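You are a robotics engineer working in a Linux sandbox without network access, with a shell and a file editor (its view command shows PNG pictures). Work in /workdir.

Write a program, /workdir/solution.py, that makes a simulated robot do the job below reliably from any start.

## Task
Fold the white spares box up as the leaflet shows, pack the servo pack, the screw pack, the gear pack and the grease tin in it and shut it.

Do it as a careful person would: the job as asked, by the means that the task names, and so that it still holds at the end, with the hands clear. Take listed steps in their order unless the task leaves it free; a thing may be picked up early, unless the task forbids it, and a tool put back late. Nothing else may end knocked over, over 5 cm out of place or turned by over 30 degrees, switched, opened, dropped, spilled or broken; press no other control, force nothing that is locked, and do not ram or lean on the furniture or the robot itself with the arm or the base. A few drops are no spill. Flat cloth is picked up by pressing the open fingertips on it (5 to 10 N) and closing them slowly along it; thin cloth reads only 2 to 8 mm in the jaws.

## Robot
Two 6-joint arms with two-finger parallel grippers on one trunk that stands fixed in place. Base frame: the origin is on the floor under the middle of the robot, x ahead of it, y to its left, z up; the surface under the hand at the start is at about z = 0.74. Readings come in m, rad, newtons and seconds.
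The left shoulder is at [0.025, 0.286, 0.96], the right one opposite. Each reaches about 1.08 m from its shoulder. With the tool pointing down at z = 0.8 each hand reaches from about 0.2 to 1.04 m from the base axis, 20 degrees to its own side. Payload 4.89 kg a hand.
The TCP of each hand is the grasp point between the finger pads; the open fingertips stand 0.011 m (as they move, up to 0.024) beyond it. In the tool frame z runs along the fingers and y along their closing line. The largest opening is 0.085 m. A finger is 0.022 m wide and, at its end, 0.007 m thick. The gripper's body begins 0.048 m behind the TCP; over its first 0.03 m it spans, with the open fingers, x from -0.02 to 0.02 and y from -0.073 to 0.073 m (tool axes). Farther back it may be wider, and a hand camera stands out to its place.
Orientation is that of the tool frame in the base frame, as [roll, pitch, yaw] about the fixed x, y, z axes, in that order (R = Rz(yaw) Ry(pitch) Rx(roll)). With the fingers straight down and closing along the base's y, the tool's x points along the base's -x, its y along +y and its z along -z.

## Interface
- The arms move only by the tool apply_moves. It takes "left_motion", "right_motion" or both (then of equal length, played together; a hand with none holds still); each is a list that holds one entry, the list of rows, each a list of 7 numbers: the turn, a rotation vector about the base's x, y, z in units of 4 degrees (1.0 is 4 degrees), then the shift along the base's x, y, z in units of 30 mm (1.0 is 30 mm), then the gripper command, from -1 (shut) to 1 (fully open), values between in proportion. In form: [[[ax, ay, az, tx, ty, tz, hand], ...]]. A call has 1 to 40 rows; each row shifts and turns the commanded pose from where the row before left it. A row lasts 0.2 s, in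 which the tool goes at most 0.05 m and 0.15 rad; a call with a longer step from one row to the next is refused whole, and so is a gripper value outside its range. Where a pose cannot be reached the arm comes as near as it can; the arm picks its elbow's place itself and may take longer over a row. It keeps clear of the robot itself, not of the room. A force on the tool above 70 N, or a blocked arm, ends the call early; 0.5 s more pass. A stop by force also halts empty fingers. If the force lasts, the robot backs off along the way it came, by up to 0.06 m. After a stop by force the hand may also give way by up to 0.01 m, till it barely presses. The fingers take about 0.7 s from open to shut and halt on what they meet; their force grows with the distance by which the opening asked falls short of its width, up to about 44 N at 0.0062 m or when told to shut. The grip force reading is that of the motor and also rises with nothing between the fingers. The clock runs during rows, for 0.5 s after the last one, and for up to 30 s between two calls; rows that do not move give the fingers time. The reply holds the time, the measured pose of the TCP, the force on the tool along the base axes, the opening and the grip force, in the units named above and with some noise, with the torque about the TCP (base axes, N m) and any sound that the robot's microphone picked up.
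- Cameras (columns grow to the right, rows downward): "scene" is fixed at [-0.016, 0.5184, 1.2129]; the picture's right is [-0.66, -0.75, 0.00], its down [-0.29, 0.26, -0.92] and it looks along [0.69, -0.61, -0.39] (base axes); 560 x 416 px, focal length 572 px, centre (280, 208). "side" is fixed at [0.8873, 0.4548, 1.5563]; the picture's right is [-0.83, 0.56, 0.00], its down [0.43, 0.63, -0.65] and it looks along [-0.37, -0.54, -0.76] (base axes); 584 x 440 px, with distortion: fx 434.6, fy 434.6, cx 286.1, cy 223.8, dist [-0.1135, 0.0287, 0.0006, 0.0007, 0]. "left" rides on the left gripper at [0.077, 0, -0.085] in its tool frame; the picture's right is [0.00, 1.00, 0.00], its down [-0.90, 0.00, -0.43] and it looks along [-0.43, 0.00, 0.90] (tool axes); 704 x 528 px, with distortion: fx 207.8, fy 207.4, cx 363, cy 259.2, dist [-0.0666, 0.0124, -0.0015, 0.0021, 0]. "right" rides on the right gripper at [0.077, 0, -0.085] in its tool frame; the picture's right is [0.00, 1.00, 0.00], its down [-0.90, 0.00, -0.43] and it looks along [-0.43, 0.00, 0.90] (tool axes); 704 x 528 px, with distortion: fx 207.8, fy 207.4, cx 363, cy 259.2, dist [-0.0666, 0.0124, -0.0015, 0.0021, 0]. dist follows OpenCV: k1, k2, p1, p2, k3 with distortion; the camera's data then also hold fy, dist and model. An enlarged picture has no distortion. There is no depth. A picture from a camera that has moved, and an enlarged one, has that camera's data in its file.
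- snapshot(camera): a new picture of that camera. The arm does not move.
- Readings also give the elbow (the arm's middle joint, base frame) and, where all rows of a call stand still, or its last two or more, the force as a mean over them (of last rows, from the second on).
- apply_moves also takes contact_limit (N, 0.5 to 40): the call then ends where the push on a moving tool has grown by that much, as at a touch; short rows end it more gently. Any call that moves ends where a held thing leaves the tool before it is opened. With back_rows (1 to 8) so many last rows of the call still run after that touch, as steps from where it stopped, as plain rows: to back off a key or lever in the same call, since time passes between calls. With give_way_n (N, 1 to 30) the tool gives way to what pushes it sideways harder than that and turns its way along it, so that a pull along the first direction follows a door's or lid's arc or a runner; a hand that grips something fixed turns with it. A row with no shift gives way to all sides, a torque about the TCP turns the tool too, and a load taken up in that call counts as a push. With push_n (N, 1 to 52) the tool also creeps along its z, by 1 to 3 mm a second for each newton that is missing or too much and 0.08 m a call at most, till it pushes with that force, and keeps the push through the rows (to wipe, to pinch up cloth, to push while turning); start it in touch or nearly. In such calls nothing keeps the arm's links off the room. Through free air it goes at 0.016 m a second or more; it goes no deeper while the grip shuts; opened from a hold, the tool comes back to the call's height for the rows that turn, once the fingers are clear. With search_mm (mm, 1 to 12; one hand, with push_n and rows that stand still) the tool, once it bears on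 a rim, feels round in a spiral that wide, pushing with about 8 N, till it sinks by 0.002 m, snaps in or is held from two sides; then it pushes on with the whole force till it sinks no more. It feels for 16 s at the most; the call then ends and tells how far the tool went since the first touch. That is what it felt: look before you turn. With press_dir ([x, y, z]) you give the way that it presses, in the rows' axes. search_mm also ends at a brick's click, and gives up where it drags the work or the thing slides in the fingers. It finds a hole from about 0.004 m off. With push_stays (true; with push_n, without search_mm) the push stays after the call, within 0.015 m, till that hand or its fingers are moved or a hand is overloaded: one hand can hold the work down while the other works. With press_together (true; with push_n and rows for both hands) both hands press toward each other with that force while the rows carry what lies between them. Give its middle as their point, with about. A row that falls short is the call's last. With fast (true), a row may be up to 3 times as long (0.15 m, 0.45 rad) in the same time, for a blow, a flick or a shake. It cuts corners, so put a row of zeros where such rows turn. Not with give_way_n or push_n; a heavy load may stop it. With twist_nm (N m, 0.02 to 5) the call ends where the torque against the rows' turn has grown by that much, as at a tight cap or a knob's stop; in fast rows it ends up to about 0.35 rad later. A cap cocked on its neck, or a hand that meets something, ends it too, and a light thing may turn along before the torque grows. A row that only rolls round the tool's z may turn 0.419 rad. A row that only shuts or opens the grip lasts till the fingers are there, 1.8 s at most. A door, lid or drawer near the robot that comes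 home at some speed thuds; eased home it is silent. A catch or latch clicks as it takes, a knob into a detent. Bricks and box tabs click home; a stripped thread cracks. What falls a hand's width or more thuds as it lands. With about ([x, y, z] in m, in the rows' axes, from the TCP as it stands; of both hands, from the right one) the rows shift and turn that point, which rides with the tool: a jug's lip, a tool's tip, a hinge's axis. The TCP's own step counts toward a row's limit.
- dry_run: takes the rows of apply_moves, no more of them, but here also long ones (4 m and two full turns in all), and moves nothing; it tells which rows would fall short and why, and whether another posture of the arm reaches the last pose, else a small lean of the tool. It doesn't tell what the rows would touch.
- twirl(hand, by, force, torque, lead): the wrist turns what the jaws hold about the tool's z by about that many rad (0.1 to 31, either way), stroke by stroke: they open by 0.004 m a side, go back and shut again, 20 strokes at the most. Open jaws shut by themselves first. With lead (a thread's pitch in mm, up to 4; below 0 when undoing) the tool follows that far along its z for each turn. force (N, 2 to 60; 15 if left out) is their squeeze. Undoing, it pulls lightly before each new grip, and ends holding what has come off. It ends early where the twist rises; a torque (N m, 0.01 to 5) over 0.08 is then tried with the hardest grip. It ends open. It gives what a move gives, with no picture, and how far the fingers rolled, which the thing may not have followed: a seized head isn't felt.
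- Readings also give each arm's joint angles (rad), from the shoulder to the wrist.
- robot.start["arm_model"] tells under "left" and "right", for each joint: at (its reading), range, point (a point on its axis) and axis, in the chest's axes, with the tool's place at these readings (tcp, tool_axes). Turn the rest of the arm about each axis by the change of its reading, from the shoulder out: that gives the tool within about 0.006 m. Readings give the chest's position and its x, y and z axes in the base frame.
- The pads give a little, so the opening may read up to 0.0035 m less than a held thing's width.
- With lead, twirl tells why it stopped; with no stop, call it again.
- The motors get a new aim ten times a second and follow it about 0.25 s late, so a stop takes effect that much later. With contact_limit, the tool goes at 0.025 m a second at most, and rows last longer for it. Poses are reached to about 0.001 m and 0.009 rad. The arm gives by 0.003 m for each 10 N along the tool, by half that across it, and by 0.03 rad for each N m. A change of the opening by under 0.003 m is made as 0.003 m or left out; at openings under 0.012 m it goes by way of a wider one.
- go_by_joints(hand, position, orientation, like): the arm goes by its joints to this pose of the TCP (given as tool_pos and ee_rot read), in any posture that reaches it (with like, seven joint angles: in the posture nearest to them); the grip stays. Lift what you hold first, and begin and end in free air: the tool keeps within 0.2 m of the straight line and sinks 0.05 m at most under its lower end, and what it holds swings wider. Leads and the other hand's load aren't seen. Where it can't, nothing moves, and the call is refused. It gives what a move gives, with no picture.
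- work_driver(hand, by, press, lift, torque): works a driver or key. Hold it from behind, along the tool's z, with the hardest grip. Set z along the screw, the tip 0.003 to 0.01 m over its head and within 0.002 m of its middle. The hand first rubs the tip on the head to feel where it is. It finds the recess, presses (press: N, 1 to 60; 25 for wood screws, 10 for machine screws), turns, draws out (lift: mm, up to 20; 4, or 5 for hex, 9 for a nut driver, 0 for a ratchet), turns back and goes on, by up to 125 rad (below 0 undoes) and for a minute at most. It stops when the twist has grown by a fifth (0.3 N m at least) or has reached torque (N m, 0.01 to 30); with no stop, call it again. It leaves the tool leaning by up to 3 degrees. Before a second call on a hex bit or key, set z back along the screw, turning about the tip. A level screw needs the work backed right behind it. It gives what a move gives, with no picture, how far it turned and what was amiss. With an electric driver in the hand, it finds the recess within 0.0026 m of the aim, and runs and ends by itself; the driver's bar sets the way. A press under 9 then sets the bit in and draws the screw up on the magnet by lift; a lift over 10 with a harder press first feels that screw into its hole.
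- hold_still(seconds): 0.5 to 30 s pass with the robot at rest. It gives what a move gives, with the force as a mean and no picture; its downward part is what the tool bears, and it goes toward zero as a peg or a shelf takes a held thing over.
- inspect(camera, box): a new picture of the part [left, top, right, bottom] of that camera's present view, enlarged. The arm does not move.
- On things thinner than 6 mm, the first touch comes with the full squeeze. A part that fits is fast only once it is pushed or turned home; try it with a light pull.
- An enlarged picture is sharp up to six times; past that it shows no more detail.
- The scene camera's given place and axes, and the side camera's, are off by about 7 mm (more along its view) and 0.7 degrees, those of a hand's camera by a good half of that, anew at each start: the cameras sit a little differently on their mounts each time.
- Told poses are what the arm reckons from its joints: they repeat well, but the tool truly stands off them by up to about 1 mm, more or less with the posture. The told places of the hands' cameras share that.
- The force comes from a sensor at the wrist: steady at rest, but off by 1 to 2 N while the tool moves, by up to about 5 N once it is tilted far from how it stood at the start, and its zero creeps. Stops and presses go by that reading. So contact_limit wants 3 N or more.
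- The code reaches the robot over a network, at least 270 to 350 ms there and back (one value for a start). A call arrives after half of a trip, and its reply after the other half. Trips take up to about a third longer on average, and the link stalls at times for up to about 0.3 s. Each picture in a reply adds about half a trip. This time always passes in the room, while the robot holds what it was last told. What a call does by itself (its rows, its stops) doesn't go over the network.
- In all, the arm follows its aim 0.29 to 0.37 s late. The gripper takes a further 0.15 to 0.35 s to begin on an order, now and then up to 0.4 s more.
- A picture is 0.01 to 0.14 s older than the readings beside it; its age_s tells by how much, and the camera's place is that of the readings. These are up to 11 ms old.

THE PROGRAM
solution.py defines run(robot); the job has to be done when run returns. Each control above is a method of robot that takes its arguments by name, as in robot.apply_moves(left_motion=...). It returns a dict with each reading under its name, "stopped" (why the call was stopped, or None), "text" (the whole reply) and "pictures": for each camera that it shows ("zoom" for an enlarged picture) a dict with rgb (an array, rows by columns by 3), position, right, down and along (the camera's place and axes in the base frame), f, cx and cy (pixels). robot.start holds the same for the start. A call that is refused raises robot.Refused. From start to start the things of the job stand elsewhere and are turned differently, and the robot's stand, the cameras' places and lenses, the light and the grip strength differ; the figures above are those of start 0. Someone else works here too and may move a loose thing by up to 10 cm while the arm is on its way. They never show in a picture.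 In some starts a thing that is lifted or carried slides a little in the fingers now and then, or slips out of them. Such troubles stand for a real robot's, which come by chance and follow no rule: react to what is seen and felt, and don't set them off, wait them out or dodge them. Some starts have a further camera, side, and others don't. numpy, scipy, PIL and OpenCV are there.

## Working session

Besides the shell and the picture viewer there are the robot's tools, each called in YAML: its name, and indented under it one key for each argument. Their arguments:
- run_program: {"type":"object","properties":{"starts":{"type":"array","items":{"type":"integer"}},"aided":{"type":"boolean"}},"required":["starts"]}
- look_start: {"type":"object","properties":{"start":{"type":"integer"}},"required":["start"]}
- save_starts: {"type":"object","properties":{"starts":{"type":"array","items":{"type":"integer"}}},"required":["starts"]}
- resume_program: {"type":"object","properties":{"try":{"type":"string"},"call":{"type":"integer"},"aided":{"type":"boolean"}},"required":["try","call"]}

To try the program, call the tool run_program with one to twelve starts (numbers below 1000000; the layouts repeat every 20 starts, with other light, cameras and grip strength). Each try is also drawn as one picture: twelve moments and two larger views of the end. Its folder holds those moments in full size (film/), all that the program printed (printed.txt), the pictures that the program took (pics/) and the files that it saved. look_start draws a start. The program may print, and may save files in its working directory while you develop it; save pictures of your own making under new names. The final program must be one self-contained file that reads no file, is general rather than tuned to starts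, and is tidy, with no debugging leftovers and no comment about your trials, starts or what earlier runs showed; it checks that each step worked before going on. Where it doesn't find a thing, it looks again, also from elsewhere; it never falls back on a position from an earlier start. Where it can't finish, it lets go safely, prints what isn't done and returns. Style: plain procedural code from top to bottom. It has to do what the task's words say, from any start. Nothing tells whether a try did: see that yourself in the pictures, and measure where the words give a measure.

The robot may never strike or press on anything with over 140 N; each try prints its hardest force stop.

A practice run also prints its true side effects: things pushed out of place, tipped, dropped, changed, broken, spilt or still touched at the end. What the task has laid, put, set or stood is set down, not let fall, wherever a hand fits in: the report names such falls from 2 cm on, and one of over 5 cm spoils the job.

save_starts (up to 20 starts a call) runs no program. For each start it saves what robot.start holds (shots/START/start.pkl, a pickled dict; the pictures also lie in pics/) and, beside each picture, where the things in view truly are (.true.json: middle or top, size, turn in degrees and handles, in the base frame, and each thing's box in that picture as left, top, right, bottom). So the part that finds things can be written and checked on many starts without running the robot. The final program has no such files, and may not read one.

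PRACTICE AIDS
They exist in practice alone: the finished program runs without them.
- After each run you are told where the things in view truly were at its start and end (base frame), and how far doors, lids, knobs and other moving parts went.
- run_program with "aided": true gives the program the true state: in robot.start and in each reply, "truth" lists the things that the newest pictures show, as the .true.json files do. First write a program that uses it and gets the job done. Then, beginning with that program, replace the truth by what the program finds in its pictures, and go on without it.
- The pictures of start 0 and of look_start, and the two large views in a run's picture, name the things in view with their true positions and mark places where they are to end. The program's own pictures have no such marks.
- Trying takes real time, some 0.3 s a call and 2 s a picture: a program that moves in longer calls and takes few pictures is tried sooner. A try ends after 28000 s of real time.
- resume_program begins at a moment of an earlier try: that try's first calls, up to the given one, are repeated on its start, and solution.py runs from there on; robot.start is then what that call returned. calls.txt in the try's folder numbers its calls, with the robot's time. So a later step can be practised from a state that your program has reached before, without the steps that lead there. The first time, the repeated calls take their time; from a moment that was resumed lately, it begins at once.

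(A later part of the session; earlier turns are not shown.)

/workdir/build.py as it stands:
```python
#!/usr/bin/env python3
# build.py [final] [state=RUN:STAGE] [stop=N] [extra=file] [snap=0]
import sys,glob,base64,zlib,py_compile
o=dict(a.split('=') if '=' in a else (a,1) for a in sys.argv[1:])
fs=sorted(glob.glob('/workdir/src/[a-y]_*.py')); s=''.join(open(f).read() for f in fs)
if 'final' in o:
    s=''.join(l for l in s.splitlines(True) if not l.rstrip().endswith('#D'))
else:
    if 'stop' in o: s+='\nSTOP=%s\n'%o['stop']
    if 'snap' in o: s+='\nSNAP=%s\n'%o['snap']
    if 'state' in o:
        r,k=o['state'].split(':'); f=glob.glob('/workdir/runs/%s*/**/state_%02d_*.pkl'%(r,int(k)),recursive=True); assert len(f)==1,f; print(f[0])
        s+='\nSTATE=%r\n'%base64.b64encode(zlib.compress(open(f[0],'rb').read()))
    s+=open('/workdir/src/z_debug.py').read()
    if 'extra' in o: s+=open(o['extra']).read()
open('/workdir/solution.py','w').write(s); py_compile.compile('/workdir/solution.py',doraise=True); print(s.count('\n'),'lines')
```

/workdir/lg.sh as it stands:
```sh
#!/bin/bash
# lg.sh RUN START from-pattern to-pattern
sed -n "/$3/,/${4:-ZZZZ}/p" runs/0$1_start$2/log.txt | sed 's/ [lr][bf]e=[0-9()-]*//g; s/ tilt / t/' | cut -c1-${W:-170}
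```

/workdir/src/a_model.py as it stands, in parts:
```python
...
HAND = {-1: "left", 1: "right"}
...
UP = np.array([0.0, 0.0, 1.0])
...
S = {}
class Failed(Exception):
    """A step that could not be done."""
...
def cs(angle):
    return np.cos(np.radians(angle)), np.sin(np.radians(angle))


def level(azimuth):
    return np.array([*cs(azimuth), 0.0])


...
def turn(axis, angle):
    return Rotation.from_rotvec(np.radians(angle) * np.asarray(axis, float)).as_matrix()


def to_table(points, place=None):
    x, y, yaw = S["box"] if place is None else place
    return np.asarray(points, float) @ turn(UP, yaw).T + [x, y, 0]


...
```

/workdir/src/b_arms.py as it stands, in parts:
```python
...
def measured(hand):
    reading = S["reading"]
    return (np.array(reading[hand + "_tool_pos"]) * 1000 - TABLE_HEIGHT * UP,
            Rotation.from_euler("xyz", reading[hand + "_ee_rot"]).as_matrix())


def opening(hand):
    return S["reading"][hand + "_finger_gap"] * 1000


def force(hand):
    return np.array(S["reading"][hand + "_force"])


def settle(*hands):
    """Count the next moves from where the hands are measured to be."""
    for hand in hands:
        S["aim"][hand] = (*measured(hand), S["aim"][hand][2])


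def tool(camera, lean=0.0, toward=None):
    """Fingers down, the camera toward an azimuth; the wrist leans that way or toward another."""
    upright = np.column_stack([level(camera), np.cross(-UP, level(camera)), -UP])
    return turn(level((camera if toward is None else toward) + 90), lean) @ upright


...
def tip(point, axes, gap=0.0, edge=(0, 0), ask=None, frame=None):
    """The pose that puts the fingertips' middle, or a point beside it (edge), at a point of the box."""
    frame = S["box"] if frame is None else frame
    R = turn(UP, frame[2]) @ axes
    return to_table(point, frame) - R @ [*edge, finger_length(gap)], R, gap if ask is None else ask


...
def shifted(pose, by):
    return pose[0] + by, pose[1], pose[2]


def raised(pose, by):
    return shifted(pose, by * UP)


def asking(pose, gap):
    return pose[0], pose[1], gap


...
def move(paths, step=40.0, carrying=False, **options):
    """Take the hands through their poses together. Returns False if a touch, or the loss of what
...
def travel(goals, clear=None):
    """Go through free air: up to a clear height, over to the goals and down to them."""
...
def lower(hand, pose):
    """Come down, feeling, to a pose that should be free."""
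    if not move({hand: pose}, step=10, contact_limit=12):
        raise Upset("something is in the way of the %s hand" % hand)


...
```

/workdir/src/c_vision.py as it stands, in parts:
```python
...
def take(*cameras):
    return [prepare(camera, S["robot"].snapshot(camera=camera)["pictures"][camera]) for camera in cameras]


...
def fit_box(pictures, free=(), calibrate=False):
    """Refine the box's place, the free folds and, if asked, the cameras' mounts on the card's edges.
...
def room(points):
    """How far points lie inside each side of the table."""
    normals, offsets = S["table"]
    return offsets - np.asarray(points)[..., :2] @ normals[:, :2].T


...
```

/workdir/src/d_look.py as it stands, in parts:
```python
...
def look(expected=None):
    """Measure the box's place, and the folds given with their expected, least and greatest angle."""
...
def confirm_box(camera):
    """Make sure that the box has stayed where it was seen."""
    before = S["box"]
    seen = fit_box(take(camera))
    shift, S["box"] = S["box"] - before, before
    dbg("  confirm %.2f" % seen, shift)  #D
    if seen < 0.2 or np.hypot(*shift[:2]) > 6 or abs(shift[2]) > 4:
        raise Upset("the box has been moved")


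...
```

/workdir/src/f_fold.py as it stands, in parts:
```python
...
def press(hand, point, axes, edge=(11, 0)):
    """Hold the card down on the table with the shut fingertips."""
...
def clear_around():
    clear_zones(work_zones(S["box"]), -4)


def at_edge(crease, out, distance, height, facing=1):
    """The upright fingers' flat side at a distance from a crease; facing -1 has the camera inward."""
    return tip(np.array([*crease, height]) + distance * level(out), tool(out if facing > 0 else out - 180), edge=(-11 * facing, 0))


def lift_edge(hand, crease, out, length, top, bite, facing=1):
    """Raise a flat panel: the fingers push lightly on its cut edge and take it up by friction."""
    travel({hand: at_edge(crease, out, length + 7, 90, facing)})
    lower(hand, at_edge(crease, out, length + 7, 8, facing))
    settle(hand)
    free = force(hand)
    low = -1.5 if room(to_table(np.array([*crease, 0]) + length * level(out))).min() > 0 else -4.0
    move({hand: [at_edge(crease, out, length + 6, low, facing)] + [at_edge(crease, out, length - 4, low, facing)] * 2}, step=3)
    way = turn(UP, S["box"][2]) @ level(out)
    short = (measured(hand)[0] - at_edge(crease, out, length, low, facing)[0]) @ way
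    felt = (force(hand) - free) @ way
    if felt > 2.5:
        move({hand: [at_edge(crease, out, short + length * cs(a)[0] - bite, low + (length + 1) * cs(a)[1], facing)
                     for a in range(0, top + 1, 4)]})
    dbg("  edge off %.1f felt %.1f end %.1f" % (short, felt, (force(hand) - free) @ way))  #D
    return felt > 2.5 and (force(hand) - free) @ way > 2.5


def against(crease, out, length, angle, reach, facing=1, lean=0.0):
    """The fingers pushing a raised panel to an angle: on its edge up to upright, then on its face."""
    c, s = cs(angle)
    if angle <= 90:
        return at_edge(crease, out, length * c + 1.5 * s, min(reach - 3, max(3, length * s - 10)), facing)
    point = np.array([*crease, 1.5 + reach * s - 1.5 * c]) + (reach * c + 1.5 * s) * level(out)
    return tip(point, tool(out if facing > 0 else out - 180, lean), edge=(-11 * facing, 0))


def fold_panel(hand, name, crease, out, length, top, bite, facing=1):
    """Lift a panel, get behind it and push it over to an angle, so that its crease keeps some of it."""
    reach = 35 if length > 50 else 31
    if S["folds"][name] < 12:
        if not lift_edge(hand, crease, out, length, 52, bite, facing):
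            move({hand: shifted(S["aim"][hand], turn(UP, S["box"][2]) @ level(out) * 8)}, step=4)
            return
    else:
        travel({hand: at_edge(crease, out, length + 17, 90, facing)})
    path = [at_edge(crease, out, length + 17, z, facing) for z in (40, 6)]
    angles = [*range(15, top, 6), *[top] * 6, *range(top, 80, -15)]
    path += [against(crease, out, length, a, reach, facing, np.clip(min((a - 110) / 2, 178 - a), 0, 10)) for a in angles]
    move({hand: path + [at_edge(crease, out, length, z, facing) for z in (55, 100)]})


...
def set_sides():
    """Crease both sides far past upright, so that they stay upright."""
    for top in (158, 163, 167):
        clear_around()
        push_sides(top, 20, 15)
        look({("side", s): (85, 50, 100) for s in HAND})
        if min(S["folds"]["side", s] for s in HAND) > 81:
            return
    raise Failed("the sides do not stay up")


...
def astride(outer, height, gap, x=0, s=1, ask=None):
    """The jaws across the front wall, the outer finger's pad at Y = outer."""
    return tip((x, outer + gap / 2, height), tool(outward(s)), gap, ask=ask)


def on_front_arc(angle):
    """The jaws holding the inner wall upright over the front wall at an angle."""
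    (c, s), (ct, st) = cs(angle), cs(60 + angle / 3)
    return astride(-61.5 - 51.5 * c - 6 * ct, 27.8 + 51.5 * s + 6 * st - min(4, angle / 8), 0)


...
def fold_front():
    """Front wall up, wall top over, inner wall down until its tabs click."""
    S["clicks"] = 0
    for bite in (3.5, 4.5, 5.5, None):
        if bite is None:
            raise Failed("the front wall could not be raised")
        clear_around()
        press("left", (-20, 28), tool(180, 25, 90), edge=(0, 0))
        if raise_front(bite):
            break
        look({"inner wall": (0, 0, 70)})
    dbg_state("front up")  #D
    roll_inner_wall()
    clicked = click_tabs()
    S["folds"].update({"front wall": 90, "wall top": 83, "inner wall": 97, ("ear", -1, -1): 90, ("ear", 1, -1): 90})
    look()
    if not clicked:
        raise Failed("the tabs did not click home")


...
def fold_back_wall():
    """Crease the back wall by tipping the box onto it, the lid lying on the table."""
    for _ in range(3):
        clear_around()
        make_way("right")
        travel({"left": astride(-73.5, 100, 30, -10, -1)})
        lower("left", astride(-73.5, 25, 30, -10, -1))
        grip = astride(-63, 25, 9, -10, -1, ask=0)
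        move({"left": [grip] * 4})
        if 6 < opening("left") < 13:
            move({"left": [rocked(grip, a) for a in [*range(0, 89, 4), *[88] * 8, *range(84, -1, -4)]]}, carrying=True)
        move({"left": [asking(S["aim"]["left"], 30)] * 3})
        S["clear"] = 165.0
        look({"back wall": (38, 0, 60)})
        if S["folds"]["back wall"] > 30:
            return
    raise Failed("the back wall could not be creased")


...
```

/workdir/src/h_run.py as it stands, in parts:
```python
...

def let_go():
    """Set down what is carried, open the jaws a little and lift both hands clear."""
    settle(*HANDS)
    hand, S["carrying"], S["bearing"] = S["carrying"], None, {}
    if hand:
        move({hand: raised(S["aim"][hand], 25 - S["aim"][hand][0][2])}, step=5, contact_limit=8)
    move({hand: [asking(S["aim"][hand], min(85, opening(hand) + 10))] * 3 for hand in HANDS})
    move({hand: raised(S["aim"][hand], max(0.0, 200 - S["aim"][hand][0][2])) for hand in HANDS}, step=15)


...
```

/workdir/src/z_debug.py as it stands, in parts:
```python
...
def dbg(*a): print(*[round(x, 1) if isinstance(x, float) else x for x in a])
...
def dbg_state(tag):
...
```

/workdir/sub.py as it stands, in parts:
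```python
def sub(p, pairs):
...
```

```bash
cd /workdir; for s in 6 7 12 31; do echo "--- $s"; grep "^work" runs/042_start$s/log.txt; ./lg.sh 42 $s "stage 7" "stage 8"; ./lg.sh 42 $s "stage 12" "stage 13";  ./lg.sh 42 $s "stage 17"; done
```

```text
--- 6
work [518.  40. -90.] [ 835.4  368.6 -358.4  360.4]
== stage 7 fold_front call 102 t 306.4
bear [-0.3 -1.3 33.5]
  confirm 0.76 [ 0.7  0.6 -0.1]
  edge off -0.3 felt 13.3 end 3.6
  pinched 2.8
#117 pinched box [-0.6  0.8  0.4] t1 fw=1 iw=70 ls=92 rs=92 wt=18
#120 front up box [-3.3 13.4  1.4] t0 fw=33 iw=36 ls=91 rs=86 wt=8
#125 over box [-3.3 13.2  1.4] t0 fw=82 iw=117 ls=90 rs=90 wt=12
#132 27 box [-8.  -1.2  0.4] t0 fw=90 iw=137 ls=90 rs=90 wt=17
  squeezed 12.8
#135 squeezed box [-8.1 -2.   0.4] t1 bw=-2 fw=91 iw=125 ls=91 rs=91 wt=52
bear [ 1.2  0.9 28.4]
  clicks 0
#141 click box [-9.2 -2.6  0.7] t0 fw=89 iw=103 ls=91 rs=91 wt=71
bear [ 1.6  1.  35.7]
  >> #148 heard: click, click
  clicks 2
#149 click box [-8.  -1.   0.4] t1 fw=90 iw=96 ls=91 rs=91 wt=84
#154 look [518.5  51.8 -89.4] 0.83  err [ 0.1 -0.1 -0.2] fw=90(90) wt=83(82) iw=97(97) ls=95(91) rs=95(91)
== stage 8 fold_wing 1 call 154 t 425.7
== stage 12 level_roll call 208 t 595.4
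bear [ 1.1  2.8 26.5]
#216 look [516.7  54.1 -90.2] 0.62  err [-0.2 -0.2 -0.2] fw=90(90) wt=83(79) iw=97(100) bw=33(34) flap=48(48) ls=95(89) llw=93(89) rs=95(89) rlw=94(90)
== stage 13 pack servo pack call 216 t 613.6
== stage 17 shut_lid call 268 t 724.9
#274 57 box [-0.4 -0.5 -0.2] t0 bw=90 flap=48 fw=90 iw=101 lid=58 wt=78
#278 behind box [-0.6 -1.5  0.2] t0 bw=90 flap=63 fw=90 iw=101 lid=64 wt=78
#280 flap box [-0.4 -1.3 -0.2] t0 bw=90 flap=107 fw=90 iw=101 lid=66 wt=78
  in [-3.5  1.2 13.8]
#283 in box [-0.6 -1.3  0.2] t0 bw=90 flap=106 fw=90 iw=101 lid=76 wt=78
#286 held box [-0.4 -1.  -0.2] t0 bw=86 flap=98 fw=90 iw=101 lid=80 rlw=90 wt=78
  58 [-0.5  1.1  3.8]
#289 58 box [-0.5 -0.4  0.1] t0 bw=88 flap=85 iw=101 lid=95 llw=89 rlw=89 rs=90 wt=78
  flush [-0.6  0.9  7.3]
#295 look [516.4  55.1 -89.9] 0.64  err [ 0.3 -0.2 -0.1] fw=90(90) wt=83(78) iw=97(101) bw=88(88) lid=102(95) flap=88(85) ls=95(90) llw=92(89) rs=95(90) rlw=92(89)
#296 end box [ 0.3 -0.2 -0. ] t0 bw=88 lid=95 llw=89 ls=90 rlw=89 rs=90
The box is folded, packed and shut.
--- 7
work [527.  40. -90.] [ 842.7  314.2 -353.7  414.8]
== stage 7 fold_front call 132 t 366.2
bear [-0.7 -0.4 33.1]
  confirm 0.74 [ 0.9  0.8 -0. ]
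  edge off -0.9 felt 11.5 end 6.1
  pinched 2.7
#147 pinched box [-1.4  2.2  0.4] t1 fw=1 iw=74 ls=92 rs=92 wt=15
#150 front up box [-3.2 14.8  1.4] t0 fw=33 iw=39 ls=90 rs=86 wt=6
#155 over box [-3.4 14.5  1.1] t0 fw=80 iw=115 ls=90 rs=90 wt=10
#161 27 box [-6.2 -0.6  0.4] t1 fw=90 iw=139 ls=90 rs=90 wt=13
  squeezed 12.8
#164 squeezed box [-6.2 -0.6  0.4] t1 bw=-1 fw=91 iw=125 ls=91 rs=91 wt=52
bear [ 0.4 -0.5 29.6]
  clicks 0
#170 click box [-7.6 -2.6  1.2] t0 fw=90 iw=104 ls=91 rs=91 wt=71
bear [ 0.6  1.5 34.1]
  >> #177 heard: click, click
  clicks 2
#178 click box [-6.1 -0.9  0.1] t0 fw=90 iw=98 ls=91 rs=91 wt=82
#183 look [527.5  44.3 -88.6] 0.87  err [-1.3  0.8 -0.1] fw=90(90) wt=83(81) iw=97(98) ls=95(91) rs=95(91)
== stage 8 fold_wing 1 call 183 t 486.6
== stage 12 level_roll call 237 t 660.3
bear [-0.7  1.9 26.3]
#245 look [524.8  46.2 -89.4] 0.65  err [-1.1  0.8 -0.1] fw=90(90) wt=83(78) iw=97(101) bw=33(33) flap=47(47) ls=95(89) llw=94(90) rs=95(90) rlw=94(89)
== stage 13 pack servo pack call 245 t 678.6
== stage 17 shut_lid call 351 t 902.2
#357 57 box [-2.1 -1.  -0.3] t0 bw=90 flap=46 fw=90 iw=101 lid=54 wt=78
#361 behind box [-1.9 -2.  -0.6] t0 bw=87 flap=63 fw=90 iw=102 lid=66 wt=78
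#363 flap box [-1.9 -1.5 -0.6] t0 bw=87 flap=101 fw=90 iw=102 lid=67 wt=78
  in [-3.6  2.  15.9]
#366 in box [-1.6 -1.5 -0.3] t0 bw=87 flap=99 fw=90 iw=102 lid=78 wt=78
#369 held box [-1.6 -1.3 -0.3] t0 bw=86 flap=98 fw=90 iw=102 lid=79 rlw=89 wt=78
  58 [-2.1  0.8  4.2]
#372 58 box [-1.6 -0.6 -0.1] t0 bw=88 flap=87 iw=102 lid=93 llw=89 rlw=88 rs=89 wt=77
  flush [-0.9  1.1  8.1]
#378 look [523.8  46.9 -89.4] 0.76  err [-0.9  0.6  0.1] fw=90(90) wt=83(77) iw=97(102) bw=88(88) lid=105(93) flap=88(86) ls=95(89) llw=92(89) rs=95(89) rlw=92(88)
#379 end box [-1.   0.6  0. ] t0 bw=88 lid=93 llw=89 ls=89 rlw=88 rs=89
The box is folded, packed and shut.
--- 12
work [527.  35. -90.] [ 820.2  698.1  -82.2 -203.1]
== stage 7 fold_front call 124 t 356.2
bear [-0.8 -0.4 30.8]
  confirm 0.71 [ 0.6  0.6 -0.1]
  edge off -0.0 felt 13.3 end 4.3
  pinched 4.1
#139 pinched box [-0.3  1.3  0.2] t0 iw=13 ls=92 rs=91 wt=72
#142 front up box [-1.2  5.6  0.8] t0 fw=33 iw=4 ls=92 rs=86 wt=38
#147 over box [-1.6  5.6  0.8] t0 fw=83 iw=103 ls=92 rs=90 wt=30
#153 27 box [-3.6  0.5  0.2] t1 fw=88 iw=96 ls=92 rs=90 wt=63
  squeezed 9.2
#156 squeezed box [-4.3  0.6  0.2] t0 fw=90 iw=110 ls=92 rs=90 wt=70
bear [ 0.6  1.4 27.9]
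  >> #161 heard: click, click
  clicks 2
#162 click box [-4.3 -0.2  0.6] t0 fw=90 iw=94 ls=91 rs=90 wt=85
#167 look [529.   42.9 -89. ] 0.84  err [0.8 0.4 0. ] fw=90(90) wt=83(85) iw=97(94) ls=95(91) rs=94(90)
== stage 8 fold_wing 1 call 167 t 467.6
== stage 12 level_roll call 221 t 641.7
bear [ 0.2  2.  23.6]
#229 look [527.1  44.1 -90. ] 0.51  err [ 0.2  0.1 -0. ] fw=90(89) wt=83(85) iw=97(94) bw=34(33) flap=48(47) ls=95(89) llw=93(90) rs=94(89) rlw=93(89)
== stage 13 pack servo pack call 229 t 660.3
== stage 17 shut_lid call 290 t 799.3
#296 57 box [ 0.2 -0.6 -0. ] t0 bw=90 flap=47 fw=90 iw=94 lid=56 wt=85
#300 behind box [-0.  -1.1 -0.4] t0 bw=88 flap=62 fw=90 iw=95 lid=65 wt=85
#302 flap box [ 0.2 -1.1 -0. ] t0 bw=88 flap=102 fw=90 iw=95 lid=67 wt=85
  in [-4.3  1.5 15.3]
#305 in box [ 0.2 -0.9 -0. ] t0 bw=88 flap=100 fw=90 iw=95 lid=78 wt=85
#308 held box [ 0.2 -0.9 -0. ] t0 bw=86 flap=96 fw=90 iw=95 lid=80 rlw=89 wt=85
  58 [-1.1 -1.8  5.1]
#311 58 box [ 0.  -0.2 -0.2] t0 bw=88 flap=87 iw=95 lid=93 llw=88 rlw=88 rs=89 wt=85
  flush [-1.2  0.9  5.6]
#317 look [527.8  44.7 -90.2] 0.61  err [ 0.8 -0.2  0. ] fw=90(90) wt=83(85) iw=97(95) bw=88(88) lid=122(94) flap=88(86) ls=95(90) llw=92(88) rs=94(90) rlw=92(88)
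#318 end box [ 0.8 -0.2  0. ] t0 bw=88 lid=94 llw=88 ls=90 rlw=88 rs=90
The box is folded, packed and shut.
--- 31
work [527.  40. -90.] [ 890.4  312.5 -407.4  416.5]
== stage 7 fold_front call 124 t 380.4
bear [-1.8 -2.1 32. ]
  confirm 0.71 [ 0.5  0.9 -0.1]
  edge off -0.6 felt 11.1 end 4.1
  pinched 4.0
#139 pinched box [-1.2  1.2  0.2] t1 bw=1 fw=1 iw=10 ls=92 rs=91 wt=75
#142 front up box [-3.4  5.9  1.2] t0 fw=36 iw=1 ls=91 rs=87 wt=38
#147 over box [-3.4  5.4  1.2] t0 fw=86 iw=93 ls=90 rs=90 wt=52
#153 27 box [-6.6  0.5  0.2] t1 fw=88 iw=90 ls=90 rs=90 wt=69
  squeezed 9.2
#156 squeezed box [-7.1  0.2  0.3] t0 fw=90 iw=109 ls=90 rs=90 wt=72
bear [-0.4  0.3 28.1]
  >> #161 heard: click, click
  clicks 2
#162 click box [-7.8  0.   0.5] t0 fw=90 iw=93 ls=90 rs=90 wt=86
#167 look [530.   47.3 -88.4] 0.83  err [-0.4 -0.2 -0.2] fw=90(89) wt=83(86) iw=97(93) ls=95(90) rs=94(90)
== stage 8 fold_wing 1 call 167 t 493.5
== stage 12 level_roll call 235 t 703.0
bear [ 0.7  1.5 23.6]
#243 look [528.1  52.1 -90.1] 0.65  err [-0.3 -0.5 -0.2] fw=90(89) wt=83(86) iw=97(94) bw=33(34) flap=48(47) ls=95(89) llw=93(89) rs=94(89) rlw=93(90)
== stage 13 pack servo pack call 243 t 721.8
== stage 17 shut_lid call 295 t 843.8
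#301 57 box [0.1 0.3 0.1] t0 bw=90 flap=47 fw=90 iw=94 lid=57 wt=85
#305 behind box [-0.1 -0.7 -0.2] t0 bw=90 flap=63 fw=90 iw=94 lid=64 wt=85
#307 flap box [-0.1 -0.7 -0.2] t0 bw=89 flap=104 fw=90 iw=94 lid=66 wt=85
  in [-4.6  2.4 13.9]
#310 in box [ 0.1 -0.7  0.1] t0 bw=90 flap=102 fw=90 iw=94 lid=77 wt=85
#313 held box [ 0.1 -0.5  0.1] t0 bw=86 flap=96 fw=90 iw=94 lid=80 rlw=89 wt=85
  58 [-1.7  0.9  2.5]
#316 58 box [-0.1 -0.2 -0.3] t0 bw=88 flap=87 iw=94 lid=92 llw=88 rlw=88 rs=89 wt=85
  flush [-1.3  1.4  5.3]
#322 look [528.4  51.8 -90.1] 0.67  err [-0.3 -0.3  0.1] fw=90(90) wt=83(85) iw=97(94) bw=88(88) lid=117(93) flap=88(86) ls=95(89) llw=92(88) rs=94(89) rlw=92(88)
#323 end box [-0.4 -0.2  0. ] t0 bw=88 lid=93 llw=88 ls=89 rlw=88 rs=89
The box is folded, packed and shut.
```

```bash
cd /workdir; ./lg.sh 42 15 "stage 6" "stage 7"; sed -n 120,142p runs/042_start15/calls.txt | cut -c1-160; cat > dev/arc.py <<'EOF'

def raise_front(bite):
    if S["folds"]["wall top"] + S["folds"]["inner wall"] < 15:
        if not lift_edge("right", (0, -116), -90, 51.7, 64, bite):
            move({"right": shifted(S["aim"]["right"], turn(UP, S["box"][2]) @ [0, -8, 0])}, step=4)
            return False
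        move({"right": tip((0, -185, 55), tool(-90))})
    travel({"right": astride(-185, 75, 70)}, 75)
    dbg_state("lifted")
    move({"right": astride(-172, 8, 70)})
    move({"right": [astride(-160, 12, 70), astride(-145, 25, 70), astride(-130, 32, 60), astride(-117.5, 33, 40)]}, step=6)
    B = lambda h: force(h) @ turn(UP, S["box"][2])
    dbg(B("left"), B("right")); dbg_state("pushed")
    move({"right": [astride(-117.5, 33, gap) for gap in (32, 24, 16, 10, 4)] + [astride(-116, 33, 0)] * 3})
    dbg("  pinched", opening("right"), B("left"), B("right")); dbg_state("pinched")
    for a0 in range(0, 90, 15):
        move({"right": [on_front_arc(a) for a in (a0 + 5, a0 + 10, a0 + 15)]})
        dbg(a0 + 15, opening("right"), B("left"), B("right"), (measured("right")[0] - S["aim"]["right"][0]) @ turn(UP, S["box"][2])); dbg_state("arc")
    for a in (70, 55):
        move({"right": on_front_arc(a)}); dbg(a, opening("right"), B("left"), B("right")); dbg_state("arc")
    wide = asking(S["aim"]["right"], 42)
    move({"right": [wide, wide, raised(wide, 55)]}, step=10)
    dbg_state("up")
    raise Failed("test end")
EOF
./build.py state=042_start15:7 extra=dev/arc.py
```

```text
== stage 6 square_sides call 118 t 337.0
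#124 look [529.1  35.7 -88.3] 0.86  err [ 0.1  1.5 -0. ] ls=94(91) rs=93(90)
== stage 7 fold_front call 124 t 352.4
120 345.9 s apply_moves
121 348.2 s apply_moves
122 352.4 s apply_moves
123 352.7 s snapshot
124 353.2 s snapshot
125 358.3 s apply_moves
126 363.2 s apply_moves
127 365.0 s apply_moves
128 366.1 s apply_moves
129 366.4 s snapshot
130 369.7 s apply_moves
131 373.9 s apply_moves
132 376.6 s apply_moves
133 381.0 s apply_moves
134 382.3 s apply_moves
135 386.5 s apply_moves
136 387.8 s apply_moves
137 391.0 s apply_moves
138 398.7 s apply_moves
139 399.0 s inspect
140 403.5 s apply_moves
141 405.4 s apply_moves
142 408.8 s apply_moves
/workdir/runs/042_start15/state_07_124.pkl
1595 lines
```

resume_program:
  try: "042_start15"
  call: 124
  aided: true

```text
start 15: the program ran to its end; ended at 426 s after 38 calls; force stops 0; side effects: none; picture: runs/043_start15/film.png
truly, at the start (base frame, m): white spares box middle [0.622, -0.037, 0.741], turned -58.0 degrees; servo pack middle [0.447, 0.124, 0.75], turned 81.0 degrees; white spares box inside top [0.623, -0.036, 0.743], turned -58.0 degrees; screw pack middle [0.82, -0.202, 0.748], turned -120.0 degrees; gear pack middle [0.64, 0.171, 0.748], turned 144.0 degrees; grease tin middle [0.899, -0.06, 0.748], turned -143.0 degrees; box leaflet middle [0.852, 0.23, 0.883], turned -45.0 degrees; white spares box right front ear middle [0.604, -0.174, 0.741], turned to -0.0 degrees (shut 90.0, open 0.0); white spares box left lid wing middle [0.718, 0.135, 0.741], turned to 0.0 degrees (shut 90.0, open 0.0); white spares box right side middle [0.678, -0.128, 0.741], turned to -0.0 degrees (shut 90.0, open 0.0); white spares box inner wall middle [0.499, -0.113, 0.741], turned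 to -0.0 degrees (shut 90.0, open 0.0); white spares box wall top middle [0.523, -0.098, 0.741], turned to -0.0 degrees (shut 90.0, open 0.0); white spares box front wall middle [0.548, -0.083, 0.741], turned to -0.0 degrees (shut 90.0, open 0.0); white spares box left back ear middle [0.639, 0.1, 0.741], turned to 0.0 degrees (shut 90.0, open 0.0); white spares box lid flap middle [0.831, 0.093, 0.741], turned to 0.0 degrees (shut 90.0, open 0.0); white spares box right back ear middle [0.752, -0.082, 0.741], turned to 0.0 degrees (shut 90.0, open 0.0)
truly, at the end (base frame, m): white spares box middle [0.536, 0.04, 0.742], turned -88.0 degrees; servo pack middle [0.449, 0.21, 0.75], turned 89.0 degrees; white spares box inside top [0.538, 0.04, 0.743], turned -88.0 degrees; screw pack middle [0.82, -0.202, 0.748], turned -120.0 degrees; gear pack middle [0.64, 0.25, 0.748], turned 180.0 degrees; grease tin middle [0.899, -0.06, 0.748], turned -143.0 degrees; white spares box inner wall middle [0.424, 0.036, 0.801], turned to 4.4 degrees (shut 90.0, open 0.0); white spares box wall top middle [0.431, 0.036, 0.774], turned to 38.1 degrees (shut 90.0, open 0.0); white spares box left back ear middle [0.595, 0.096, 0.767], turned to 83.3 degrees (shut 90.0, open 0.0); white spares box left side middle [0.533, 0.122, 0.767], turned to 89.6 degrees (shut 90.0, open 0.0); white spares box right back ear middle [0.6, -0.012, 0.769], turned to 82.8 degrees (shut 90.0, open 0.0); white spares box right front ear middle [0.476, -0.017, 0.769], turned to 82.0 degrees (shut 90.0, open 0.0); white spares box front wall middle [0.453, 0.037, 0.756], turned to 34.2 degrees (shut 90.0, open 0.0); white spares box left front ear middle [0.473, 0.09, 0.767], turned to 85.2 degrees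 (shut 90.0, open 0.0); white spares box right side middle [0.539, -0.043, 0.767], turned to 85.6 degrees (shut 90.0, open 0.0); white spares box back wall middle [0.623, 0.044, 0.742], turned to -0.1 degrees (shut 90.0, open 0.0)
truly, parts that move: white spares box right front ear turns from 90 (shut) to 0 (open) degrees: -0 at the start, -35.6 to 151.4 on the way, 82 at the end; white spares box left lid wing turns from 90 (shut) to 0 (open) degrees: 0 at the start, 0 to 0.1 on the way, 0.1 at the end; white spares box right side turns from 90 (shut) to 0 (open) degrees: -0 at the start, -0 to 150.2 on the way, 85.6 at the end; white spares box inner wall turns from 90 (shut) to 0 (open) degrees: -0 at the start, -1.4 to 17 on the way, 4.4 at the end; white spares box wall top turns from 90 (shut) to 0 (open) degrees: -0 at the start, -0 to 74.3 on the way, 38.1 at the end; white spares box front wall turns from 90 (shut) to 0 (open) degrees: -0 at the start, -0.6 to 73.9 on the way, 34.2 at the end; white spares box left back ear turns from 90 (shut) to 0 (open) degrees: 0 at the start, -41.8 to 152.8 on the way, 83.3 at the end; white spares box lid flap turns from 90 (shut) to 0 (open) degrees: 0 at the start, 0 to 0 on the way, -0 at the end
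Not done: fold the box, pack the servo pack, pack the screw pack, pack the gear pack, pack the grease tin, shut the lid (test end).
```

```bash
cd /workdir; cat runs/043_start15/log.txt | sed 's/ [lr][bf]e=[0-9()-]*//g; s/ tilt / t/'
```

```text
== stage 7 fold_front call 124 t 353.2
bear [-2.2  0.3 32.3]
  confirm 0.73 [ 0.6  0.8 -0.1]
  edge off -0.8 felt 8.1 end 5.5
#136 lifted box [-0.4  2.5  0.1] t0 iw=4 ls=92 rs=90 wt=21
[ 2.5  1.2 33.7] [ 2.  -2.2 -0.4]
#139 pushed box [-0.4  2.5  0.1] t1 fw=2 iw=16 ls=92 rs=90 wt=67
  pinched 4.4 [ 3.5  0.4 33.2] [-0.4  1.   0.1]
#141 pinched box [-0.4  2.5  0.1] t0 fw=1 iw=13 ls=92 rs=90 wt=71
15 3.6 [ 3.5  5.2 32.7] [ 2.4  1.  -1.2] [ 0.5  0.5 -1.2]
#143 arc box [-0.6  2.5  0.2] t3 bw=3 fw=4 iw=13 ls=92 rs=90 wt=68
30 3.2 [ 3.8  9.6 31.4] [ 0.5 -4.8 -2.4] [ 0.5 -1.5 -1.5]
#145 arc box [-0.6  2.5  0.2] t6 bw=6 fw=7 iw=11 ls=92 rs=90 wt=68
45 6.0 [ 4.8  8.9 31.4] [ 2.5 -7.9 -0.8] [ 0.2 -2.7 -0.8]
#147 arc box [-0.7  3.   0.4] t9 bw=10 fw=6 iw=10 ls=92 rs=90 wt=72
60 8.8 [ 3.8  9.3 32.2] [  2.2 -11.8   1. ] [ 0.5 -4.5 -0.6]
#149 arc box [-0.9  3.2  0.4] t10 bw=10 fw=14 iw=7 ls=91 rs=90 wt=74
75 6.4 [ 3.4  0.2 31. ] [ 0.3 -4.5  1.3] [-0.  -1.2  0.3]
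#151 arc box [-1.9  6.4  0.9] t3 bw=3 fw=55 iw=2 ls=92 rs=86 wt=40
90 6.4 [ 4.3 -1.1 31. ] [-1.8 -4.   0.6] [ 0.2 -1.3  0.2]
#153 arc box [-1.9  6.4  0.9] t0 fw=74 iw=-1 ls=92 rs=86 wt=25
70 3.6 [ 4.7  0.7 30.6] [-2.7 -0.9 -0.1]
#155 arc box [-1.9  6.4  0.9] t1 fw=60 ls=92 rs=86 wt=29
55 3.2 [ 4.4  1.6 30.5] [-0.3  0.7 -0.9]
#157 arc box [-1.9  6.4  0.9] t1 bw=1 fw=45 iw=4 ls=92 rs=86 wt=38
#159 up box [-1.9  6.4  0.9] t0 fw=36 iw=4 ls=92 rs=86 wt=38
Not done: fold the box, pack the servo pack, pack the screw pack, pack the gear pack, pack the grease tin, shut the lid (test end).
#160 failed box [-1.9  6.4  0.9] t0 fw=36 iw=4 ls=92 rs=86 wt=38
```

```bash
cd /workdir; cat >> dev/arc.py <<'EOF'

def fold_front():
    press("left", (-20, -15), tool(180, 25, 90), edge=(0, 0))
    raise_front(3.5)
EOF
./build.py state=042_start15:7 extra=dev/arc.py
```

```text
/workdir/runs/042_start15/state_07_124.pkl
1599 lines
```

resume_program:
  try: "042_start15"
  call: 124
  aided: true

```text
start 15: the program ran to its end; ended at 421 s after 38 calls; force stops 0; side effects: none; picture: runs/044_start15/film.png
truly, at the start (base frame, m): white spares box middle [0.622, -0.037, 0.741], turned -58.0 degrees; servo pack middle [0.447, 0.124, 0.75], turned 81.0 degrees; white spares box inside top [0.623, -0.036, 0.743], turned -58.0 degrees; screw pack middle [0.82, -0.202, 0.748], turned -120.0 degrees; gear pack middle [0.64, 0.171, 0.748], turned 144.0 degrees; grease tin middle [0.899, -0.06, 0.748], turned -143.0 degrees; box leaflet middle [0.852, 0.23, 0.883], turned -45.0 degrees; white spares box right front ear middle [0.604, -0.174, 0.741], turned to -0.0 degrees (shut 90.0, open 0.0); white spares box left lid wing middle [0.718, 0.135, 0.741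], turned to 0.0 degrees (shut 90.0, open 0.0); white spares box right side middle [0.678, -0.128, 0.741], turned to -0.0 degrees (shut 90.0, open 0.0); white spares box inner wall middle [0.499, -0.113, 0.741], turned to -0.0 degrees (shut 90.0, open 0.0); white spares box wall top middle [0.523, -0.098, 0.741], turned to -0.0 degrees (shut 90.0, open 0.0); white spares box front wall middle [0.548, -0.083, 0.741], turned to -0.0 degrees (shut 90.0, open 0.0); white spares box left back ear middle [0.639, 0.1, 0.741], turned to 0.0 degrees (shut 90.0, open 0.0); white spares box lid flap middle [0.831, 0.093, 0.741], turned to 0.0 degrees (shut 90.0, open 0.0); white spares box right back ear middle [0.752, -0.082, 0.741], turned to 0.0 degrees (shut 90.0, open 0.0)
truly, at the end (base frame, m): white spares box middle [0.531, 0.036, 0.741], turned -88.0 degrees; servo pack middle [0.449, 0.21, 0.75], turned 89.0 degrees; white spares box inside top [0.533, 0.036, 0.743], turned -88.0 degrees; screw pack middle [0.82, -0.202, 0.748], turned -120.0 degrees; gear pack middle [0.64, 0.25, 0.748], turned 180.0 degrees; grease tin middle [0.899, -0.06, 0.748], turned -143.0 degrees; white spares box inner wall middle [0.419, 0.032, 0.804], turned to 20.6 degrees (shut 90.0, open 0.0); white spares box wall top middle [0.429, 0.032, 0.778], turned to 7.5 degrees (shut 90.0, open 0.0); white spares box left front ear middle [0.467, 0.088, 0.769], turned to 82.1 degrees (shut 90.0, open 0.0); white spares box left side middle [0.528, 0.119, 0.767], turned to 85.6 degrees (shut 90.0, open 0.0); white spares box left back ear middle [0.591, 0.093, 0.769], turned to 83.0 degrees (shut 90.0, open 0.0); white spares box right front ear middle [0.471, -0.021, 0.769], turned to 82.1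 degrees (shut 90.0, open 0.0); white spares box front wall middle [0.45, 0.033, 0.759], turned to 41.8 degrees (shut 90.0, open 0.0); white spares box right back ear middle [0.595, -0.018, 0.769], turned to 83.1 degrees (shut 90.0, open 0.0); white spares box right side middle [0.534, -0.048, 0.767], turned to 85.2 degrees (shut 90.0, open 0.0); white spares box back wall middle [0.618, 0.038, 0.741], turned to -0.0 degrees (shut 90.0, open 0.0)
truly, parts that move: white spares box right front ear turns from 90 (shut) to 0 (open) degrees: -0 at the start, -0 to 89.1 on the way, 82.1 at the end; white spares box left lid wing turns from 90 (shut) to 0 (open) degrees: 0 at the start, 0 to 0.1 on the way, 0.1 at the end; white spares box right side turns from 90 (shut) to 0 (open) degrees: -0 at the start, -0 to 90.5 on the way, 85.2 at the end; white spares box inner wall turns from 90 (shut) to 0 (open) degrees: -0 at the start, -0 to 60.2 on the way, 20.6 at the end; white spares box wall top turns from 90 (shut) to 0 (open) degrees: -0 at the start, -0 to 20.1 on the way, 7.5 at the end; white spares box front wall turns from 90 (shut) to 0 (open) degrees: -0 at the start, -0 to 86.5 on the way, 41.8 at the end; white spares box left back ear turns from 90 (shut) to 0 (open) degrees: 0 at the start, 0 to 83.1 on the way, 83 at the end; white spares box lid flap turns from 90 (shut) to 0 (open) degrees: 0 at the start, 0 to 0 on the way, 0 at the end
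Not done: fold the box, pack the servo pack, pack the screw pack, pack the gear pack, pack the grease tin, shut the lid (test end).
```

```bash
cd /workdir; cat runs/044_start15/log.txt | sed 's/ [lr][bf]e=[0-9()-]*//g; s/ tilt / t/'
```

```text
== stage 7 fold_front call 124 t 353.2
bear [-2.  -2.7 22.3]
  confirm 0.79 [ 0.5  0.2 -0.1]
  edge off -0.8 felt 11.2 end 5.4
#136 lifted box [-0.   3.3  0.1] t0 iw=20 ls=91 rs=90 wt=5
[ 0.7  2.9 22.8] [ 0.  -2.5  0.1]
#139 pushed box [-0.   3.3  0.1] t0 fw=9 iw=57 ls=91 rs=90 wt=20
  pinched 2.8 [ 0.8  2.5 23.3] [1.3 3.  0. ]
#141 pinched box [-0.   3.1  0.3] t0 fw=10 iw=60 ls=91 rs=90 wt=18
15 2.8 [ 0.9  1.4 23.5] [-0.4  4.2 -4.3] [-0.2  0.2 -2.2]
#143 arc box [-0.1  2.5  0.1] t0 fw=20 iw=53 ls=90 rs=90 wt=16
30 2.8 [ 0.7  0.3 23.7] [ 1.   4.8 -5.8] [ 0.   0.2 -2.5]
#145 arc box [-0.1  2.3  0.1] t0 fw=32 iw=44 ls=88 rs=88 wt=13
45 2.8 [ 1.1 -0.  24.1] [-0.2  3.1 -7.7] [-0.  -0.4 -2.8]
#147 arc box [-0.1  2.3  0.1] t0 fw=46 iw=34 ls=87 rs=87 wt=10
60 2.8 [ 1.3 -0.4 23.8] [ 1.3  1.1 -8.5] [ 0.2 -0.7 -3.1]
#149 arc box [-0.1  2.1  0.3] t0 fw=60 iw=23 ls=86 rs=86 wt=7
75 2.8 [ 1.3 -0.7 25.3] [ -2.2   0.9 -14.5] [-0.  -0.7 -2.3]
#151 arc box [0.1 2.1 0.4] t0 fw=73 iw=13 ls=86 rs=85 wt=4
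90 2.8 [ 2.1 -0.4 24.3] [ -1.3  -3.3 -13.7] [ 0.4 -1.  -2.1]
#153 arc box [0.4 2.1 0.4] t0 fw=86 ls=86 rs=85 wt=3
70 2.8 [ 2.  -0.6 26.2] [ -1.7   4.1 -15.3]
#155 arc box [0.4 2.1 0.4] t1 fw=69 iw=14 ls=86 rs=85 wt=5
55 2.8 [ 1.9 -3.7 24.3] [ -1.3   7.9 -13.4]
#157 arc box [0.6 0.5 0.1] t0 fw=60 iw=22 ls=86 rs=85 wt=6
#159 up box [0.6 0.5 0.1] t0 fw=42 iw=21 ls=86 rs=85 wt=8
Not done: fold the box, pack the servo pack, pack the screw pack, pack the gear pack, pack the grease tin, shut the lid (test end).
#160 failed box [0.6 0.5 0.1] t0 fw=42 iw=21 ls=86 rs=85 wt=8
```

```bash
cd /workdir; cat sub.py; for s in 5 6 7 8 9 12 15 31; do sed -n '/stage 3/,/stage 6/p' runs/042_start$s/log.txt | grep -E "look|confirm" | cut -c1-150; echo; done | head -60
```

```text
def sub(p, pairs):
    p='/workdir/src/'+p; s=open(p).read()
    for a,b in pairs:
        if isinstance(a,tuple):
            i=s.index(a[0]); j=s.index(a[1],i) if a[1] else len(s); s=s[:i]+b+s[j:]
        else:
            assert s.count(a)==1,(p,a,s.count(a)); s=s.replace(a,b)
    open(p,'w').write(s)
#89 look [545.9  41.5 -87.9] 0.76  err [-1.8 -0.2  0.2] ls=93(90) rs=94(91)
  confirm 0.62 [ 0.   0.5 -0.1]
#104 look [545.7  42.4 -87.9] 0.83  err [-1.5 -0.4 -0.1] ls=93(90) rs=88(84) rfe=87(84) rbe=89(83)
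  confirm 0.35 [  0.4 -11.    2.8]
#114 look [545.3  42.1 -87.9] 0.81  err [-1.5 -0.1  0.1] ls=93(90) rs=88(84) rfe=87(83) rbe=89(83)
  confirm 0.34 [  0.5 -10.6   2.8]
#124 look [545.   42.4 -88. ] 0.80  err [-1.4 -0.2  0. ] ls=93(90) rs=88(84) rfe=87(83) rbe=89(83)
  confirm 0.35 [ 0.4 -9.6  2.5]
#134 look [544.2  42.3 -88.1] 0.82  err [-1.6 -0.6 -0. ] ls=93(90) rs=88(84) rfe=87(83) rbe=89(83)

#66 look [521.4  45.5 -88.7] 0.75  err [ 0.2 -0.3  0.1] ls=94(91) rs=94(91)
  confirm 0.65 [0.5 0.1 0. ]
#81 look [520.9  45.5 -88.6] 0.84  err [ 0.2 -0.2 -0. ] ls=94(91) rs=89(86) rfe=86(82) rbe=88(83)
  confirm 0.65 [ 0.4 -0.4  0.1]
#96 look [521.2  45.2 -88.6] 0.87  err [-0.  -0.2 -0.2] ls=88(85) lfe=88(83) lbe=88(83) rs=89(86) rfe=86(82) rbe=88(83)

#96 look [529.6  41.8 -88.4] 0.76  err [-1.4  0.9  0.3] ls=94(90) rs=94(91)
  confirm 0.64 [ 0.   0.2 -0.1]
#111 look [529.4  42.1 -88.4] 0.81  err [-1.   1.1  0.3] ls=94(90) rs=89(85) rfe=88(83) rbe=88(84)
  confirm 0.63 [ 0.2 -0.3  0.1]
#126 look [529.4  41.8 -88.4] 0.87  err [-1.   1.1  0.3] ls=88(84) lfe=88(82) lbe=87(82) rs=89(85) rfe=88(83) rbe=88(84)

#79 look [528.3  45.4 -89.2] 0.75  err [ 0.5 -0.3  0.4] ls=95(91) rs=94(91)
  confirm 0.57 [ 0.7  0.5 -0.1]
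#94 look [528.5  45.7 -89.2] 0.82  err [ 0.5 -0.7  0.2] ls=95(91) rs=88(85) rfe=86(83) rbe=87(82)
  confirm 0.72 [-0.1 -0.3  0.1]
#109 look [528.5  45.4 -89.2] 0.88  err [ 0.6 -0.5  0.4] ls=89(85) lfe=90(84) lbe=88(83) rs=88(85) rfe=86(83) rbe=87(82)

#88 look [528.6  40.9 -88.8] 0.75  err [-0.2  0.8 -0.2] ls=93(90) rs=93(90)
  confirm 0.66 [-0.   0.3 -0.1]
#103 look [528.1  41.  -88.7] 0.83  err [-0.3  1.1  0.1] ls=93(90) rs=88(84) rfe=87(82) rbe=86(82)
  confirm 0.65 [ 0.4 -0.2  0.1]
#118 look [528.   40.6 -88.7] 0.86  err [-0.2  1.1 -0.1] ls=88(85) lfe=86(82) lbe=86(83) rs=88(84) rfe=87(82) rbe=86(82)

#88 look [529.9  38.8 -89.2] 0.70  err [ 0.5  0.3 -0.1] ls=95(91) rs=93(90)
  confirm 0.67 [ 0. -0. -0.]
#103 look [529.7  38.9 -89.2] 0.78  err [ 0.4  0.2 -0.1] ls=95(91) rs=88(85) rfe=88(83) rbe=86(82)
  confirm 0.55 [-0.  -0.3  0.1]
#118 look [529.7  38.7 -89.2] 0.86  err [ 0.3  0.4 -0.2] ls=88(85) lfe=89(84) lbe=87(82) rs=88(85) rfe=88(83) rbe=86(82)

#88 look [529.5  35.1 -88.1] 0.71  err [0.  1.4 0.1] ls=93(90) rs=93(90)
  confirm 0.65 [ 0.4  0.  -0. ]
#103 look [529.7  35.4 -88.1] 0.79  err [0.3 1.4 0.1] ls=93(90) rs=87(84) rfe=87(82) rbe=87(83)
  confirm 0.56 [-0.2 -0.4  0.1]
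#118 look [529.3  35.3 -88.1] 0.85  err [0.2 1.6 0.1] ls=87(84) lfe=87(82) lbe=86(83) rs=87(84) rfe=87(82) rbe=87(83)

#88 look [530.7  41.6 -88.4] 0.77  err [-0.2 -0.3  0.2] ls=94(90) rs=93(90)
  confirm 0.67 [-0.2  0.2 -0. ]
#103 look [530.5  41.8 -88.3] 0.85  err [-0.5 -0.3 -0.2] ls=94(90) rs=88(84) rfe=89(84) rbe=86(83)
  confirm 0.69 [0.2 0.1 0. ]
#118 look [530.6  41.7 -88.3] 0.88  err [-0.6 -0.1  0. ] ls=88(85) lfe=87(82) lbe=87(82) rs=88(84) rfe=89(84) rbe=86(83)
```

```bash
cd /workdir; cat > t.py <<'EOF'
from sub import sub
sub('f_fold.py',[
(('def lift_edge(','def against('),'''def lift_edge(hand, crease, out, length, top, bite, facing=1):
    """Raise a flat panel: the fingers push lightly on its cut edge and take it up by friction."""
    travel({hand: at_edge(crease, out, length + 7, 90, facing)})
    lower(hand, at_edge(crease, out, length + 7, 8, facing))
    settle(hand)
    free, way = force(hand), turn(UP, S["box"][2]) @ level(out)
    overhangs = room(to_table(np.array([*crease, 0]) + length * level(out))).min() < 0
    for low in (-4.0 if overhangs else -1.5, 0.8):
        move({hand: [at_edge(crease, out, length + 6, low, facing)] + [at_edge(crease, out, length - 4, low, facing)] * 2}, step=3)
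        short = (measured(hand)[0] - at_edge(crease, out, length, low, facing)[0]) @ way
        dbg("  edge off %.1f felt %.1f" % (short, (force(hand) - free) @ way))  #D
        if short < 1.5 or low > 0:
            break
        # The fingers have met the table's edge before the card's.
        move({hand: [at_edge(crease, out, length + 10, z, facing) for z in (low, 3)]}, step=3)
    if (force(hand) - free) @ way > 2.5:
        move({hand: [at_edge(crease, out, short + length * cs(a)[0] - bite, low + (length + 1) * cs(a)[1], facing)
                     for a in range(0, top + 1, 4)]})
    dbg("  end %.1f" % ((force(hand) - free) @ way))  #D
    if (force(hand) - free) @ way > 2.5:
        return True
    move({hand: shifted(S["aim"][hand], 8 * way)}, step=4)
    return False


'''),
('''            move({hand: shifted(S["aim"][hand], turn(UP, S["box"][2]) @ level(out) * 8)}, step=4)
            return
''','''            return
'''),
('''        look({("side", s): (85, 50, 100) for s in HAND})
''','''        look({**{("side", s): (85, 50, 100) for s in HAND}, **{("ear", s, e): (-20, -35, 5) for s in HAND for e in (-1, 1)}})
'''),
(('    if S["folds"]["wall top"] + S["folds"]["inner wall"] < 15:','    travel({"right": astride(-185, 75, 70)}'),
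'''    if lift_edge("right", (0, -116), -90, 51.7, 64, bite):
        move({"right": tip((0, -185, 55), tool(-90))})
'''),
(('    for bite in (3.5, 4.5, 5.5, None):','    dbg_state("front up")'),'''    for bite in (3.5, 4.5, 5.5, 4, None):
        if bite is None:
            raise Failed("the front wall could not be raised")
        clear_around()
        press("left", (-20, -5), tool(180, 25, 90), edge=(0, 0))
        if raise_front(bite):
            break
        look()
'''),
])
sub('d_look.py',[('''    before = S["box"]
    seen = fit_box(take(camera))''','''    if S["unmoved"]:
        return
    before = S["box"]
    seen = fit_box(take(camera))''')])
sub('h_run.py',[('''    for _ in range(3):
        try:''','''    S["unmoved"] = False
    for _ in range(4):
        try:'''),('''            let_go()
            look()
''','''            before = S["box"]
            let_go()
            look()
            S["unmoved"] = abs(S["box"] - before).max() < 3
''')])
EOF
python3 t.py && ./build.py
```

```text
1577 lines
```

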